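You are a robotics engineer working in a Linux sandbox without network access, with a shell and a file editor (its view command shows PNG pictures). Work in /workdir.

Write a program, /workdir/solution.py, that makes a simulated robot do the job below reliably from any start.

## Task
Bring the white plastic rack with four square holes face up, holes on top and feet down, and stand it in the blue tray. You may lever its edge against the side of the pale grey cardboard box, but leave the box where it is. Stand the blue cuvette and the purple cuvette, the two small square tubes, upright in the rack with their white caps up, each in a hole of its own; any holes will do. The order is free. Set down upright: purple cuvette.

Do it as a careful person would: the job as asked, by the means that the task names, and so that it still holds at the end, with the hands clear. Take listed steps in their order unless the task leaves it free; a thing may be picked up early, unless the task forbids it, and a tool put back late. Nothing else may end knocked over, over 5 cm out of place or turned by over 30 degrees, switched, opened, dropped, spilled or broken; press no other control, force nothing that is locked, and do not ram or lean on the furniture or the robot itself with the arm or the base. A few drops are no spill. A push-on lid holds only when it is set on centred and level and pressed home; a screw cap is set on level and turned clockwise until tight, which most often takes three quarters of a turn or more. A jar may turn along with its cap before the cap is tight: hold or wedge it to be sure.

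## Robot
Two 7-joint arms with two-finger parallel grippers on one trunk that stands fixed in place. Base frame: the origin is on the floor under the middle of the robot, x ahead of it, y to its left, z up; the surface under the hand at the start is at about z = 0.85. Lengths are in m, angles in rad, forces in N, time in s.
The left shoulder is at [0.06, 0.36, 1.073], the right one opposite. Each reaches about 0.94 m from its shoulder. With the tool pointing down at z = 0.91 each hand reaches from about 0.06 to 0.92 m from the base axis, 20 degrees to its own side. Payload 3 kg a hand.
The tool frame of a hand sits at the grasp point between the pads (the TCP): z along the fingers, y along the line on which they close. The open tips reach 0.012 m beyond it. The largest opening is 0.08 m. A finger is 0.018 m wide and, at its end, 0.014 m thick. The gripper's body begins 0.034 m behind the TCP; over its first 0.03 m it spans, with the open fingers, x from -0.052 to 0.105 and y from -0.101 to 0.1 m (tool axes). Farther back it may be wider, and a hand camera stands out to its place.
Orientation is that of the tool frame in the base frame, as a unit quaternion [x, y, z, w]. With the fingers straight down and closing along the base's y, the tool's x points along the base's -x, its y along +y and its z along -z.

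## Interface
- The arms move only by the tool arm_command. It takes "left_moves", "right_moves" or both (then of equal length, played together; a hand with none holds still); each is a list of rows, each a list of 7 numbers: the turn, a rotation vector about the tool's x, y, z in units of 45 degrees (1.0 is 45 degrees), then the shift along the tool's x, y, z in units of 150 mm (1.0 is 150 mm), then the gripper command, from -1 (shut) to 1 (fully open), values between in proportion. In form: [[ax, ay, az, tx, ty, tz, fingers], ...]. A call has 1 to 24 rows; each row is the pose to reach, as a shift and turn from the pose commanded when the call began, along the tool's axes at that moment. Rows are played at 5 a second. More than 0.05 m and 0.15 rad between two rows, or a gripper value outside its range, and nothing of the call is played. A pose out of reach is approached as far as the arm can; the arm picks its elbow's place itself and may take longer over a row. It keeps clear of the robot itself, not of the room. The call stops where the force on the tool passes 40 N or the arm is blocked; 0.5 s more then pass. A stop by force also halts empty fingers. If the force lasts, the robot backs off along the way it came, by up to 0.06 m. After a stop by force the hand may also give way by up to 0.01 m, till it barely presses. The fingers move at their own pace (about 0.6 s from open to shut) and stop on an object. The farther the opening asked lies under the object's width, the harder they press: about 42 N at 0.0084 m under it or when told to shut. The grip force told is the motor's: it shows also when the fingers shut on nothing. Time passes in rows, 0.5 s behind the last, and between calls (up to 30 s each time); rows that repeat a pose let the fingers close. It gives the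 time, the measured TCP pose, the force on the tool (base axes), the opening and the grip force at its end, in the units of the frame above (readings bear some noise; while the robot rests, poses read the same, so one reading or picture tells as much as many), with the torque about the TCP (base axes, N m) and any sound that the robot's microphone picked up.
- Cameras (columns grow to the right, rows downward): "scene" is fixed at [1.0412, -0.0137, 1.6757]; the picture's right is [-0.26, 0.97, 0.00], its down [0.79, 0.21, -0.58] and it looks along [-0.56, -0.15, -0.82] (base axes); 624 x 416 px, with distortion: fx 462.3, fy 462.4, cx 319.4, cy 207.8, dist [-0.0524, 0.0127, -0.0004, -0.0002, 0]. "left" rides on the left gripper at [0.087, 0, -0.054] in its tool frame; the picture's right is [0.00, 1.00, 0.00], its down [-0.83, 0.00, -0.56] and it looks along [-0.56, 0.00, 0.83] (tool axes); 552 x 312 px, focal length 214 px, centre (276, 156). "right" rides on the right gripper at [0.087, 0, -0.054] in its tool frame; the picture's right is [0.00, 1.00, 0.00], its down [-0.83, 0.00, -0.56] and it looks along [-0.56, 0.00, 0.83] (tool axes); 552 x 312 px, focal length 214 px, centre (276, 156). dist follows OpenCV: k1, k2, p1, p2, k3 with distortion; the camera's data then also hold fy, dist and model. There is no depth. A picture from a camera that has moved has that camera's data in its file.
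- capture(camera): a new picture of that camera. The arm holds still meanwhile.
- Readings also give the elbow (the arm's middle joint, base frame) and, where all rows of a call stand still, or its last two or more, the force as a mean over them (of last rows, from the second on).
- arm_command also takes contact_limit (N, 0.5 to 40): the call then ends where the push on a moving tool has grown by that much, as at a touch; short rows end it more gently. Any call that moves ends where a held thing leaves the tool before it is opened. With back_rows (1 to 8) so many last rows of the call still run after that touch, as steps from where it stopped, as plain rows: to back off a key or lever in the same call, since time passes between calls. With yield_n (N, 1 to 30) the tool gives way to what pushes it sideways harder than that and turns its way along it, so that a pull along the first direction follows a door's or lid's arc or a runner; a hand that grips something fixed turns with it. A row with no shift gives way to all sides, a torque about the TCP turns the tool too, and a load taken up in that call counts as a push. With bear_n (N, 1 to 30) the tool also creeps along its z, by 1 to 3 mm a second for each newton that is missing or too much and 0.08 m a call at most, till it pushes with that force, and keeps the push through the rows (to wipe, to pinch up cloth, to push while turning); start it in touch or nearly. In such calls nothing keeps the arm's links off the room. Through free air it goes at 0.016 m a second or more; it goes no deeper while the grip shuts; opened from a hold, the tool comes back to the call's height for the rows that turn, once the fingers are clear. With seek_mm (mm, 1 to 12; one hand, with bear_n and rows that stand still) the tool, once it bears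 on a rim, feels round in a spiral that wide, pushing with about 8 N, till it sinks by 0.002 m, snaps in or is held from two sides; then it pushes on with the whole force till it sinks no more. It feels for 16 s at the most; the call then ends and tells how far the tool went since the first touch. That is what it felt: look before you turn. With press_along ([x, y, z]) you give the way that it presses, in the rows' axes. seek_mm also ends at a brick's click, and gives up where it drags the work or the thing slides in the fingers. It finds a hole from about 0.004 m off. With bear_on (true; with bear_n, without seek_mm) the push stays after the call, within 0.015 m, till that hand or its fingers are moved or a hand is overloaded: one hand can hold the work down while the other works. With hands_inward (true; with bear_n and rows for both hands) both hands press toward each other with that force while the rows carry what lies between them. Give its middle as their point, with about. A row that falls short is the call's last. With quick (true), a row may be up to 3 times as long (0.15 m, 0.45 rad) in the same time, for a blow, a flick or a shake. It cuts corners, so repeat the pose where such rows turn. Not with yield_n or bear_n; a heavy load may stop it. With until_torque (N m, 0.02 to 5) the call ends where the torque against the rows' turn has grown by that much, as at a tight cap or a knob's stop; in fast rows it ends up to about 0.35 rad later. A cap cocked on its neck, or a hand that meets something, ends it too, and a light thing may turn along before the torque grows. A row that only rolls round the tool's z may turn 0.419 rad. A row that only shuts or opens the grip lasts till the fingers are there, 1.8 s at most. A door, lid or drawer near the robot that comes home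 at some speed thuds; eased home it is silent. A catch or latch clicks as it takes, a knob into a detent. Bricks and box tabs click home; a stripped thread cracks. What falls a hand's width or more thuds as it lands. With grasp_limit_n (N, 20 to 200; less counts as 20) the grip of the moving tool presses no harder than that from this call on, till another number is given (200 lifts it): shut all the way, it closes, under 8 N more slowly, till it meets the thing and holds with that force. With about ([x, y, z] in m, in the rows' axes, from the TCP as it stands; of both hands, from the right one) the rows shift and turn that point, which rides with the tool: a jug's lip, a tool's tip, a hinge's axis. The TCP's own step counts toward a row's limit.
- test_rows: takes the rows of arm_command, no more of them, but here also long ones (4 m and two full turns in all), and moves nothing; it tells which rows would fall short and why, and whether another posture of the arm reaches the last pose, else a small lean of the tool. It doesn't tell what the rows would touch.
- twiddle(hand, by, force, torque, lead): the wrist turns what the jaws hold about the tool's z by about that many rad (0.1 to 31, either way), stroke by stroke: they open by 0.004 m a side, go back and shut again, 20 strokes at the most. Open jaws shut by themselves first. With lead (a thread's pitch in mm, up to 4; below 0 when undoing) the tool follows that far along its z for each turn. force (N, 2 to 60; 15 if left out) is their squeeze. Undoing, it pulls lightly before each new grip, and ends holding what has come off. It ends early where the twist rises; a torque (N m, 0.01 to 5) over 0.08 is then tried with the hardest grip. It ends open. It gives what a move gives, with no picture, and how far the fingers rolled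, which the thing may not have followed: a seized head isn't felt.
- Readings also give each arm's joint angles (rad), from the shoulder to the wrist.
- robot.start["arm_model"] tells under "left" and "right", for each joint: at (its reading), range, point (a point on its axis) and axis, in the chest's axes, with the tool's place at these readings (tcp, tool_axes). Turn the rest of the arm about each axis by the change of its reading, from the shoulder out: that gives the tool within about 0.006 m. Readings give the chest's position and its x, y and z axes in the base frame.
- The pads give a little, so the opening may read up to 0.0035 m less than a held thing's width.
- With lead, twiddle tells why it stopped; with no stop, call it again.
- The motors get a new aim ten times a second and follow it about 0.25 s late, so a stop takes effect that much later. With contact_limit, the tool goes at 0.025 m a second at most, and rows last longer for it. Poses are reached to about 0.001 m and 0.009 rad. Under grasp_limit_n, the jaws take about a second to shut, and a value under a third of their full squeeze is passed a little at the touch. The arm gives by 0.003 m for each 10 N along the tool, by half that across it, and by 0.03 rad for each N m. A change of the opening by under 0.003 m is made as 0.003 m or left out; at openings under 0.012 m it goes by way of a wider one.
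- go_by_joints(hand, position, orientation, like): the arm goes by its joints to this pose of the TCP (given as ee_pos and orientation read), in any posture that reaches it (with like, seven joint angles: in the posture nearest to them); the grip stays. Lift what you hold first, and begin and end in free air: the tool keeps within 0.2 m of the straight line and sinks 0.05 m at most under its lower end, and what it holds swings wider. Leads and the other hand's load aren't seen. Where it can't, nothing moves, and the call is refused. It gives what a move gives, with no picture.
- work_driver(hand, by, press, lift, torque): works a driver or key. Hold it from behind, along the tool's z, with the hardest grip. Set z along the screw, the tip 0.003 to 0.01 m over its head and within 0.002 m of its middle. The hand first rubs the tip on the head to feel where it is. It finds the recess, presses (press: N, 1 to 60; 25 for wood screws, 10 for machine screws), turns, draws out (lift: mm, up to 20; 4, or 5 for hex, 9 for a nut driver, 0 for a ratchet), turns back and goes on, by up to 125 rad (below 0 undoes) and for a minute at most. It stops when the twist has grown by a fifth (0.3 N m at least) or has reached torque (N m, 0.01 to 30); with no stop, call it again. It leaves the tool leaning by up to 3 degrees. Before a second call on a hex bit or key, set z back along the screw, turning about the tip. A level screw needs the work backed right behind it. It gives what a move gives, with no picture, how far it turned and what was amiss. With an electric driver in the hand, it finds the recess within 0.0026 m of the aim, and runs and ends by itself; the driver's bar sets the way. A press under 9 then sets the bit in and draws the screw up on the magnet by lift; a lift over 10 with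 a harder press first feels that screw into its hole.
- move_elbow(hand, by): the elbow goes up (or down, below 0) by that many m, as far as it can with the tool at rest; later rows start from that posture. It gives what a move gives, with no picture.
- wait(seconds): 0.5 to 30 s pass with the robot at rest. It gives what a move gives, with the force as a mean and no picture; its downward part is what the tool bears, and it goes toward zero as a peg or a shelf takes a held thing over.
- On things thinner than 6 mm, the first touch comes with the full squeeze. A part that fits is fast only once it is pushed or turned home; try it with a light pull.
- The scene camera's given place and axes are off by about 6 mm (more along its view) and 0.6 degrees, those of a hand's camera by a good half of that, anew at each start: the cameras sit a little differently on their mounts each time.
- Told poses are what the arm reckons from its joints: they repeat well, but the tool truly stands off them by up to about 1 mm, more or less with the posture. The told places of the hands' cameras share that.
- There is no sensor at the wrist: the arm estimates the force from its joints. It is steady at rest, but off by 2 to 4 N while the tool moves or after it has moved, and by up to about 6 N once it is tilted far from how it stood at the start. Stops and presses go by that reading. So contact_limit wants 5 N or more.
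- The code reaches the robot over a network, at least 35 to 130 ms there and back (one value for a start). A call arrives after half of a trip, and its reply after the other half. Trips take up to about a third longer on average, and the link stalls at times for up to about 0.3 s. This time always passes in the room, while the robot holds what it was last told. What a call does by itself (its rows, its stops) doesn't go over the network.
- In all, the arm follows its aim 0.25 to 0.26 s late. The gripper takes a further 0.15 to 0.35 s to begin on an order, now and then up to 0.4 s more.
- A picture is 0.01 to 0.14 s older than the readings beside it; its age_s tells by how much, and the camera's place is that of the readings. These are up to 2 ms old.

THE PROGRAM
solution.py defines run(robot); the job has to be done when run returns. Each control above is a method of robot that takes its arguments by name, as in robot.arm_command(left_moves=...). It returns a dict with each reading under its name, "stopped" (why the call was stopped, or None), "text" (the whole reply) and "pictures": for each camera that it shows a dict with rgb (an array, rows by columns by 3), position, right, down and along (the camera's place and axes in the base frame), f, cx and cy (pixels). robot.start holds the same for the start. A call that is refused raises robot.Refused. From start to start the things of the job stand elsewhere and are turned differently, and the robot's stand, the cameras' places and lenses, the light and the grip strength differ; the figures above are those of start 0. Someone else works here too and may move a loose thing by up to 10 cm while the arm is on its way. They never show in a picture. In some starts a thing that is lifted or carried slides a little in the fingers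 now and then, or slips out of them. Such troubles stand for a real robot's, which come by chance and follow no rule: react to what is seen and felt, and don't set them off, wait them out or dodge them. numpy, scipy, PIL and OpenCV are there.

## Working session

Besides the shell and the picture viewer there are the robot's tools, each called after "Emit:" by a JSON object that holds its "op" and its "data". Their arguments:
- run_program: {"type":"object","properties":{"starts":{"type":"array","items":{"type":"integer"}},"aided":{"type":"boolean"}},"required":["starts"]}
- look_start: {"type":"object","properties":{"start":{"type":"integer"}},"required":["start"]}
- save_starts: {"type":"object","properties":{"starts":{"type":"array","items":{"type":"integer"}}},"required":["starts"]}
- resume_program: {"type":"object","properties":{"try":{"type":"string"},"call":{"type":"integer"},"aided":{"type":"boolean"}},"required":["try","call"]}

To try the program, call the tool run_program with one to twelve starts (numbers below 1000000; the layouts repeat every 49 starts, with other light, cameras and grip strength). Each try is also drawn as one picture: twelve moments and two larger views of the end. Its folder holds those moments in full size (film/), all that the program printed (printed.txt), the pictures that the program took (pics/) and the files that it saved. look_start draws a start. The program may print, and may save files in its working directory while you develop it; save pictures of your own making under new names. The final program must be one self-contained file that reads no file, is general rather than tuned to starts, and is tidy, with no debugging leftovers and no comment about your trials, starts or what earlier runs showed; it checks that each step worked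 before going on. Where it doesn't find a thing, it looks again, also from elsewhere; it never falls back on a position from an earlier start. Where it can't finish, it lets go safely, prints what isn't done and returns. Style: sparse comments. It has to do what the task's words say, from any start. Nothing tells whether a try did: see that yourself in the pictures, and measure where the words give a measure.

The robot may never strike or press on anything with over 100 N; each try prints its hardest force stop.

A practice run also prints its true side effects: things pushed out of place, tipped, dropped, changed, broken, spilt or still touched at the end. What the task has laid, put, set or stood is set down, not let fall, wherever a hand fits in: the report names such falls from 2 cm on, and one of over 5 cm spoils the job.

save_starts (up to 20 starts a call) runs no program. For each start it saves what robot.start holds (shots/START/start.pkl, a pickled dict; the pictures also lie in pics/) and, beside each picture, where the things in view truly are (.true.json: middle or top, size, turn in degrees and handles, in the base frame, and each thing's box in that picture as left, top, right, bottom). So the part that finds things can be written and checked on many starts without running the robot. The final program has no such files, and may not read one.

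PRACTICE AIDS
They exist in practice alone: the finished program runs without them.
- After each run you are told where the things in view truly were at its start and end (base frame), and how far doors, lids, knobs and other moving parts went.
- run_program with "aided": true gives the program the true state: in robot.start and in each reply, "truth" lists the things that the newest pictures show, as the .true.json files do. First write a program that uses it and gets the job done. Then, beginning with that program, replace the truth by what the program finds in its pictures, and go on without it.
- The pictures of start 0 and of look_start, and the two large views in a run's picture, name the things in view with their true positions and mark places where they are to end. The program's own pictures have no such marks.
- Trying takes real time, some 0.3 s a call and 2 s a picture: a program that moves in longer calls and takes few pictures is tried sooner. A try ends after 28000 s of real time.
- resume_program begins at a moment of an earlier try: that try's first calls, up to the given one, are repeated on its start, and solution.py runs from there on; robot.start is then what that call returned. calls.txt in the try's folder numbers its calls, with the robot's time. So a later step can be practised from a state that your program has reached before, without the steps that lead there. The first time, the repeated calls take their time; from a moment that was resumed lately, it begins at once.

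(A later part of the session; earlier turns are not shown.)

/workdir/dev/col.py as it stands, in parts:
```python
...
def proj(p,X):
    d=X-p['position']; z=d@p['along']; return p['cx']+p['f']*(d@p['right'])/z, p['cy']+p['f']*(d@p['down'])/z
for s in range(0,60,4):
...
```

```bash
cd /workdir; mkdir -p parts; cat > parts/a_geo.py <<'E'
"""Stands the cuvette rack in the tray and both cuvettes in the rack."""
import itertools

import cv2
import numpy as np
from scipy.spatial.transform import Rotation

TABLE = 0.85
X, Y, Z = np.eye(3)
rad = np.radians


class Setback(Exception):
    """A step did not work out; the scene has to be looked at anew."""


# ---------------------------------------------------------------- geometry

def rot(vector):
    return Rotation.from_rotvec(vector).as_matrix()


def rotvec(matrix):
    return Rotation.from_matrix(matrix).as_rotvec()


def frame(R=np.eye(3), p=(0, 0, 0)):
    R, p = np.asarray(R, float), np.asarray(p, float)
    T = np.zeros(np.broadcast_shapes(R.shape[:-2], p.shape[:-1]) + (4, 4))
    T[..., :3, :3], T[..., :3, 3], T[..., 3, 3] = R, p, 1
    return T


def inv(T):
    return np.linalg.inv(T)


def apply(T, points):
    return points @ np.swapaxes(T[..., :3, :3], -1, -2) + T[..., None, :3, 3]


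def shifted(T, by):
    return frame(T[..., :3, :3], T[..., :3, 3] + by)


def nudged(T, step):
    """T shifted by step[:3] and turned about its own origin by step[3:], both in the outer axes."""
    return frame(rot(step[..., 3:]) @ T[..., :3, :3], T[..., :3, 3] + step[..., :3])


def change(A, B):
    """The step that nudges A to B."""
    return np.concatenate([B[..., :3, 3] - A[..., :3, 3],
                           rotvec(B[..., :3, :3] @ np.swapaxes(A[..., :3, :3], -1, -2))], -1)


def norm(v):
    return np.linalg.norm(v, axis=-1)


def unit(v):
    return v / np.maximum(norm(v), 1e-12)[..., None]


def swing(a, b):
    """The shortest turn that takes direction a to direction b."""
    axis = np.cross(a, b)
    return rot(unit(axis) * np.arctan2(norm(axis), np.sum(a * b, -1))[..., None])


def block(x, y, z):
    """A box between the given bounds in mm, as middle and half size in m."""
    bounds = np.array([b if np.ndim(b) else (-b, b) for b in (x, y, z)]) / 1000
    return np.concatenate([bounds.mean(1), np.abs(bounds[:, 1] - bounds[:, 0]) / 2])


SIGNS = np.array(list(itertools.product((-1, 1), repeat=3)))


def corners(blocks):
    return (blocks[:, None, :3] + blocks[:, None, 3:] * SIGNS).reshape(-1, 3)


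def pierced(eye, points, blocks):
    """Whether the segment from the eye to each point passes through one of the blocks."""
    ray = (points - eye)[:, None]
    ray = np.where(np.abs(ray) < 1e-9, 1e-9, ray)
    a = (blocks[:, :3] - blocks[:, 3:] - eye) / ray
    b = (blocks[:, :3] + blocks[:, 3:] - eye) / ray
    enter, leave = np.minimum(a, b).max(2), np.maximum(a, b).min(2)
    return ((enter < leave) & (enter < 1) & (leave > 0)).any(1)
E
cat > parts/b_shapes.py <<'E'


# ---------------------------------------------------------------- the things

WHITE, TRAY_BLUE, BLUE, PURPLE, TAPE = range(5)
HOLES = (-0.051, -0.017, 0.017, 0.051)
HOLE_FLOOR = -0.004
RACK_TOP = 0.010
TRAY_FLOOR = TABLE + 0.004
TUBE_HALF = 0.026


def edge(middle, along, half, face_a, face_b, out, tone, step):
    """Sample points of an edge that shows while just one of its two faces is turned to the eye."""
    count = max(2, round(2 * half / step))
    at = (np.arange(count) + 0.5) / count * 2 - 1
    return [np.concatenate([middle + along * half * s, along, face_a, face_b, out, [tone]]) for s in at]


def outline(solid, tone, step, trim=0.001, skip=None):
    samples = []
    for i in range(3):
        j, k = (i + 1) % 3, (i + 2) % 3
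        for a, b in itertools.product((-1, 1), repeat=2):
            A, B = a * np.eye(3)[j], b * np.eye(3)[k]
            if solid[3 + i] > 0.003 and (skip is None or max(A @ skip, B @ skip) < 0.5):
                samples += edge(solid[:3] + (A + B) * solid[3:], np.eye(3)[i], solid[3 + i] - trim,
                                A, B, A + B, tone, step)
    return samples


class Shape:
    """solids hide and collide, samples trace the edges, probes are (point, tone) for the first search."""

    def __init__(self, solids, samples, probes, levels, rolls):
        self.solids = np.array(solids)
        samples = np.array(samples)
        self.point, self.along, self.face_a, self.face_b, self.out = np.split(samples[:, :15], 5, 1)
        self.tone = samples[:, 15].astype(int)
        self.probes = [(np.array(p) / 1000, tone) for p, tone in probes]
        self.levels, self.rolls = levels, rolls
        self.corners = corners(self.solids)
        self.size = norm(self.corners).max()


def rack_shape(body=(70, 16, 10), foot=(70, 76, 36, -5), hole=7.25):
    solids = [block(*body)] + [block((s * foot[0], s * foot[1]), foot[2], (-10, foot[3])) for s in (-1, 1)]
    samples = [s for solid in solids for s in outline(solid, WHITE, 0.006, 0.002)]
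    for x in HOLES:
        for side in (X, -X, Y, -Y):
            samples += edge(x * X + RACK_TOP * Z + side * hole / 1000, np.cross(Z, side), 0.006,
                            Z, 0 * Z, -side, WHITE, 0.004)
    probes = [((x, 0, 0), WHITE) for x in (-66, -34, 0, 34, 66)]
    return Shape(solids, samples, probes, (0.010, 0.022), 16)


def tube_shape(tone, body=6.25, cap=6.6, ends=(-26, 8, 19, 26)):
    samples = outline(block(ends[:2], body, body), tone, 0.003, skip=X)
    samples += outline(block(ends[2:], cap, cap), WHITE, 0.003, skip=-X)
    for side in (Y, -Y, Z, -Z):
        across = np.cross(X, side)
        samples += edge((ends[1] * X + body * side) / 1000, across, 0.005, side, 0 * Z, X, tone, 0.003)
        samples += edge((ends[2] * X + cap * side) / 1000, across, 0.005, side, 0 * Z, -X, WHITE, 0.003)
    probes = [((0, 0, 0), tone), ((22, 0, 0), WHITE), ((-10, 0, 0), tone), ((-20, 0, 0), tone), ((24, 0, 0), WHITE)]
    return Shape([block(ends[::3], body, body)], samples, probes, (0.007, 0.012, 0.019, 0.027, 0.036), 4)


def tray_shape(size=(110, 70, 8)):
    solids = [block(110, 70, (-8, -4))]
    solids += [block((s * 106, s * 110), 70, 8) for s in (-1, 1)] + [block(110, (s * 66, s * 70), 8) for s in (-1, 1)]
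    probes = [((x, y, 0), TRAY_BLUE) for x in (0, -100, -50, 50, 100) for y in (0, -60, 60)]
    return Shape(solids, outline(block(*size), TRAY_BLUE, 0.008, 0.014), probes, (0.008,), 0)


def box_shape(size=(90, 70, 60)):
    probes = [((x, 0, 60), TAPE) for x in (0, -80, -40, 40, 80)]
    probes += [((x, y, 60), WHITE) for x in (-80, 80) for y in (-60, 60)]
    return Shape([block(*size)], outline(block(*size), WHITE, 0.008, 0.004), probes, (0.060,), 0)


SHAPES = {"box": box_shape(), "tray": tray_shape(), "rack": rack_shape(),
          "purple": tube_shape(PURPLE), "blue": tube_shape(BLUE)}
TUBES = ("purple", "blue")


def finger_blocks(width):
    gap = width * 500
    return np.array([b for s in (-1, 1) for b in (
        block(9, (s * gap, s * (gap + 14.5)), (-5, 12)),
        block(10.5, (s * (gap + 7), s * (gap + 21)), (-14, -5)),
        block(11, (s * (gap + 7), s * (gap + 27)), (-36, -14)))])
E
cat > parts/c_vision.py <<'E'


# ---------------------------------------------------------------- seeing

def ramp(value, low, high):
    return np.clip((value - low) / (high - low), 0, 1)


def lookup(image, uv):
    """Bilinear samples of an image at any array of pixel positions."""
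    flat = np.clip(uv, -5, 2000).reshape(-1, 2).astype(np.float32)
    padded = np.pad(flat, ((0, 1024 - len(flat) % 1024), (0, 0))).reshape(-1, 1024, 2)
    values = cv2.remap(image, padded, None, cv2.INTER_LINEAR, borderMode=cv2.BORDER_REPLICATE)
    return values.reshape((-1,) + image.shape[2:])[:len(flat)].reshape(uv.shape[:-1] + image.shape[2:])


class View:
    """A picture of a hand's camera, with a map for each tone that the things show."""

    def __init__(self, hand, picture, tool, width):
        self.hand, self.tool = hand, tool
        axes = np.array([picture["right"], picture["down"], picture["along"]]).T
        self.told = frame(Rotation.from_matrix(axes).as_matrix(), picture["position"])
        self.f, self.centre = picture["f"], np.array([picture["cx"], picture["cy"]]) - 0.5
        self.rgb = np.asarray(picture["rgb"], np.float32)[..., :3]
        self.free = np.zeros(self.rgb.shape[:2], np.uint8)
        self.free[3:-3, 3:-3] = 1
        for solid in finger_blocks(width) + [0, 0, 0, 0.002, 0.002, 0.002]:
            uv = self.pixels(apply(inv(self.told) @ tool, corners(solid[None])))
            cv2.fillConvexPoly(self.free, cv2.convexHull(np.round(uv).astype(np.int32)), 0)
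        self.free = self.free.astype(np.float32)
        self.tones, self.bench = self.tone_maps()

    def tone_maps(self):
        rgb = cv2.GaussianBlur(self.rgb, (0, 0), 0.6)
        high, low = rgb.max(2), rgb.min(2)
        grey = rgb[(high - low < 0.22 * high) & (high < 235) & (low > 25)]
        if len(grey) < 500:
            grey = np.full((1, 3), 70.0)
        cast = np.median(grey / grey.mean(1, keepdims=True), 0)
        bench = float(np.clip(np.percentile(grey.mean(1), 30), 40, 100))
        r, g, b = np.moveaxis(rgb / cast.astype(np.float32), 2, 0)
        blueness = (b - r) / (b + r + 0.4 * bench)
        tones = np.dstack([
            r / 255,
            ramp(blueness, 0.06, 0.22),
            ramp(blueness, 0.06, 0.2) * (1 - 0.8 * ramp(r / bench, 0.6, 1.5)),
            ramp((np.minimum(r, b) - g) / (g + 0.5 * bench), 0.03, 0.2),
            ramp((r - b) / (r + b + 0.4 * bench), 0.08, 0.2) * ramp(g / bench, 1.0, 1.4)])
        return tones.astype(np.float32), bench

    def pixels(self, points):
        return self.centre + self.f * points[..., :2] / np.maximum(points[..., 2:], 0.01)

    def tone_at(self, tones, uv, tone):
        """The nearest pixel's value of a tone map, and whether that pixel can be used."""
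        u = np.clip(uv[..., 0] + 0.5, 0, self.free.shape[1] - 1).astype(int)
        v = np.clip(uv[..., 1] + 0.5, 0, self.free.shape[0] - 1).astype(int)
        return tones[v, u, tone], self.free[v, u] > 0

    def trace(self, shape, M, pick=slice(None)):
        """Edge samples of a shape at poses M in the camera's frame: points, outward normals, which show."""
        R = M[..., :3, :3]
        sight = -np.einsum("...ji,...j->...i", R, M[..., :3, 3])[..., None, :] - shape.point[pick]
        shows = (np.sum(sight * shape.face_a[pick], -1) > 0) != (np.sum(sight * shape.face_b[pick], -1) > 0)
        plane = np.cross(shape.along[pick], sight)
        plane *= np.sign(np.sum(plane * shape.out[pick], -1))[..., None]
        points = apply(M, shape.point[pick])
        return points, unit(plane @ np.swapaxes(R[..., :2, :], -1, -2)), shows & (points[..., 2] > 0.03)

    def match(self, shape, M, others, reach):
        """Looks along the normal of each visible edge sample for the edge in the picture."""
        points, normal, shows = self.trace(shape, M)
        uv = self.pixels(points)
        shows &= lookup(self.free, uv) > 0.99
        beside = points + np.pad(normal, ((0, 0), (0, 1))) * points[:, 2:] * 1.5 / self.f
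        back = inv(M)
        plain = ~shape.face_b.any(1) | (len(shape.solids) == 1)
        shows &= plain | ~pierced(back[:3, 3], apply(back, beside * 3), shape.solids)
        for other, place in others:
            back = inv(place)
            shows &= ~pierced(back[:3, 3], apply(back, points * 0.98), other.solids + [0, 0, 0, .001, .001, .001])
        index = np.flatnonzero(shows)
        uv, normal = uv[index], normal[index]
        at = np.arange(-reach - 1.5, reach + 1.6, 0.25)
        line = uv[:, None] + at[:, None] * normal[:, None]
        side = 0.7 * normal[:, None, ::-1] * [1, -1]
        colour = (lookup(self.rgb, line + side) + lookup(self.rgb, line - side)) / 2
        tone = np.take_along_axis(lookup(self.tones[..., :4].copy(), line), shape.tone[index, None, None], 2)[..., 0]
        slope = norm(colour[:, 8:] - colour[:, :-8])[:, 1:-1]
        before, here, after = slope[:, :-2], slope[:, 1:-1], slope[:, 2:]
        drop = (tone[:, :-12] - tone[:, 12:]) / np.where(shape.tone[index] == WHITE, 0.2, 0.5)[:, None]
        strength = ramp(drop, 0.1, 1) * ((here >= before) & (here > after) & (here > 10))
        best = np.argmax(strength * here ** 0.3 * np.exp(-(at[6:-6] / reach) ** 2), 1)
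        row = np.arange(len(index))
        before, here, after = before[row, best], here[row, best], after[row, best]
        offset = at[6:-6][best] + 0.125 * (after - before) / np.maximum(2 * here - before - after, 1e-6)
        return index, uv + np.clip(offset, -reach, reach)[:, None] * normal, normal, strength[row, best]

    def misses(self, shape, M, matched):
        """Pixel distances of the matched samples from their edges, and their slope in the camera's frame."""
        index, found, normal, _ = matched
        points = apply(M, shape.point[index])
        depth = np.maximum(points[:, 2:], 0.01)
        slope = np.hstack([normal, -np.sum(normal * points[:, :2], 1, keepdims=True) / depth]) * self.f / depth
        return np.sum((self.pixels(points) - found) * normal, 1), points, slope
E
cat > dev/lib.py <<'E'
import sys,glob,pickle,os
src=''.join(open(f).read() for f in sorted(glob.glob('/workdir/parts/*.py')))
exec(compile(src,'/tmp/all.py','exec'),globals()); open('/tmp/all.py','w').write(src)
NAMES={'box':'box of spare lamps','tray':'blue specimen tray','rack':'cuvette rack','purple':'purple cuvette','blue':'blue cuvette'}
def tool_of(r,h): return frame(Rotation.from_quat(r[h+'_orientation']).as_matrix(),r[h+'_ee_pos'])
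def load(d):
    out,truth,am=pickle.load(open(d+'/out.pkl','rb'))
    return [View('right',c['pictures']['right'],tool_of(r,'right'),r['right_width']) for r,c in out],truth
def true_pose(n,t):
    yaw=rad(t['yaw']); p=t['centre']
    if n in('box','tray'): return frame(rot(Z*yaw),p)
    if n in TUBES: return frame(rot(Z*np.pi/2),[p[0],p[1],0.8564])
    if t['tilt']==180: return frame(rot(Z*yaw)@rot(X*np.pi),p)
    return frame(rot(Z*yaw)@rot(Y*rad(t['tilt'])),p)
def draw(view,cam,things,S=2,found=False):
    im=cv2.resize(view.rgb[:,:,::-1].astype(np.uint8),None,fx=S,fy=S,interpolation=cv2.INTER_CUBIC)
    for n,T in things.items():
        sh=SHAPES[n]; M=inv(cam)@T
        m=view.match(sh,M,[(SHAPES[o],inv(cam)@U) for o,U in things.items() if o!=n],2)
        r,pts,_=view.misses(sh,M,m)
        for u,rr,s in zip(view.pixels(pts),r,m[3]):
            cv2.circle(im,tuple(int(round(a*16)) for a in (u+0.5)*S-0.5),int(16*max(1,S/3)),(0,200,0) if abs(rr)<1.2 and s>0.2 else (0,0,255),-1,cv2.LINE_AA,4)
    return im
E
cat > dev/dims.py <<'E'
from lib import *
from scipy.optimize import least_squares
np.set_printoptions(precision=2,suppress=True,linewidth=200)
def shapes(d):
    return {'rack':rack_shape((d[0],d[1],10),(d[0],d[2],d[3],d[4]),d[5]),'purple':tube_shape(PURPLE,d[6],d[7],(-26,d[8],d[9],d[10])),'blue':tube_shape(BLUE,d[6],d[7],(-26,d[8],d[9],d[10])),'tray':tray_shape((d[11],d[12],8)),'box':box_shape((d[13],d[14],60))}
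d0=np.array([70,16,76,36,-5,7.25,6.25,6.6,8,19,26,110,70,90,70.])
base=shapes(d0); J={n:[] for n in base}
for i in range(len(d0)):
    s=shapes(d0+1e-4*np.eye(len(d0))[i])
    for n in base: J[n].append((s[n].point-base[n].point)/1e-4 if s[n].point.shape==base[n].point.shape else (base[n].point-shapes(d0-1e-4*np.eye(len(d0))[i])[n].point)/1e-4)
J={n:np.array(v) for n,v in J.items()}; P0={n:base[n].point.copy() for n in base}
for d in sys.argv[1:]:
    views,truth=load(d); things={n:true_pose(n,truth[NAMES[n]]) for n in SHAPES}
    names=list(things); nv=len(views)
    def unpack(x):
        for n in base: base[n].point=P0[n]+np.tensordot(x[:15],J[n],1)
        cams=[v.told@nudged(np.eye(4),(x[15:21]+x[52+6*i:58+6*i])/1000) for i,v in enumerate(views)]
        return cams,{n:nudged(things[n],x[22+6*k:28+6*k]/1000) for k,n in enumerate(names)}
    x=np.zeros(52+6*nv)
    sig=np.r_[[2]*15,[3]*3,[6]*3,0.5,[2,2,.3,2,2,15]*2,[2,2,.5,10,10,15],[2,2,.3,10,10,15]*2,[.4,.4,.4,1,1,1]*nv]
    for reach in (7,5,3,2,2):
        cams,th=unpack(x)
        ms=[(i,n,v.match(base[n],inv(cams[i])@th[n],[(base[o],inv(cams[i])@th[o]) for o in names if o!=n],reach)) for i,v in enumerate(views) for n in names]
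        def f(x,raw=False):
            cams,th=unpack(x); rs=[]
            for i,n,m in ms:
                r=views[i].misses(base[n],inv(cams[i])@th[n],m)[0]+x[21]*(base[n].tone[m[0]]==WHITE)
                rs.append(r[m[3]>.3] if raw else np.sqrt(m[3])*r/np.sqrt(1+(r/(reach/4))**2)/0.4)
            return rs if raw else np.concatenate(rs+[x/sig*(np.r_[[10]*15,[1]*(len(x)-15)] if reach>3 else 1)])
        x=least_squares(f,x,max_nfev=6).x
    rs=f(x,True)
    print(d[-7:],'dims',d0+x[:15],'bloom',round(x[21],2),'mount',x[15:21],'mad',np.array([np.median(np.abs(np.concatenate([r for r,m in zip(rs,ms) if m[1]==n]))) for n in names]))
    print('    ',x[22:52].reshape(5,6)[:,:3].ravel())
cams,th=unpack(x); SHAPES.update(base)
ims=[draw(v,c,th,2) for v,c in zip(views,cams)]
cv2.imwrite('/tmp/a.png',np.vstack([np.hstack([ims[i],ims[j]]) for i,j in ((0,1),(4,5),(2,len(ims)-1))]))
E
cd dev; time python3 dims.py ../runs/006_start{1,5,7,26,38,32}
```

```text
_start1 dims [ 68.72  15.94  75.3   36.    -4.91   7.88   5.73   6.28   7.22  18.8   25.56 110.34  70.74  90.01  69.63] bloom 0.28 mount [ 1.42  3.18 -3.41  8.88  2.61  2.51] mad [0.11 0.2  0.18 0.24 0.19]
     [ 0.04 -0.81 -0.17 -0.36  0.03  0.14 -0.66 -0.38 -0.16 -0.7   0.47 -0.22 -0.41  0.35  0.29]
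_start5 dims [ 68.49  15.98  75.57  36.    -5.33   7.84   5.8    6.26   6.69  18.29  25.06 110.94  70.56  90.1   69.65] bloom 0.26 mount [ 4.27 -0.86 -0.97 -3.61 -4.53  6.05] mad [0.11 0.21 0.18 0.17 0.18]
     [ 0.15  0.27  0.12 -0.54 -0.53 -0.25  0.33  0.12 -0.27  0.08  0.48  0.23  0.28  0.29 -0.06]
_start7 dims [ 68.47  15.98  75.8   36.    -6.75   7.25   5.82   6.3    7.03  18.61  25.46 110.57  69.99  90.27  69.83] bloom 0.23 mount [ 0.04 -1.17 -6.49  0.44 -0.98 -0.19] mad [0.09 0.27 0.13 0.2  0.21]
     [ 0.46 -0.56  0.07 -0.23 -0.71  0.16  0.04 -1.18 -0.3  -0.74 -0.07 -0.18 -0.84  0.15  0.02]
start26 dims [ 68.46  15.67  75.99  36.    -8.81   7.25   5.77   6.33   7.08  19.08  25.41 110.01  69.75  90.12  69.75] bloom 0.18 mount [ 3.74 -0.14 -0.41  1.23 -4.13  6.08] mad [0.09 0.28 0.13 0.2  0.16]
     [ 0.14 -0.83 -0.06 -0.9   0.27  0.68 -0.35 -0.13 -0.58 -1.09 -0.15 -0.17 -0.76  0.05 -0.24]
start38 dims [ 68.27  15.78  76.06  36.    -6.75   7.25   5.88   6.32   7.4   18.67  25.46 109.88  69.7   90.37  69.9 ] bloom 0.04 mount [-1.81  1.89  0.27 -4.13  1.02  4.44] mad [0.08 0.2  0.11 0.15 0.19]
     [ 0.85 -0.18  0.14  0.35  0.43  1.11  1.04 -0.61 -0.7  -0.07 -0.   -0.53 -0.27  0.57 -0.48]
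start32 dims [ 68.54  15.87  75.38  36.    -5.12   7.9    5.82   6.3    7.19  18.75  25.37 108.61  69.62  89.95  69.65] bloom 0.09 mount [ 0.61  5.65  0.34 -0.78 -2.01 -1.38] mad [0.08 0.18 0.15 0.16 0.17]
     [ 0.58  0.45 -0.07  0.92  1.23  0.59 -0.13  0.46 -0.15  0.26  0.7  -0.31  0.12  0.4  -0.08]
real	0m31.870s
user	0m48.953s
sys	0m0.271s
```

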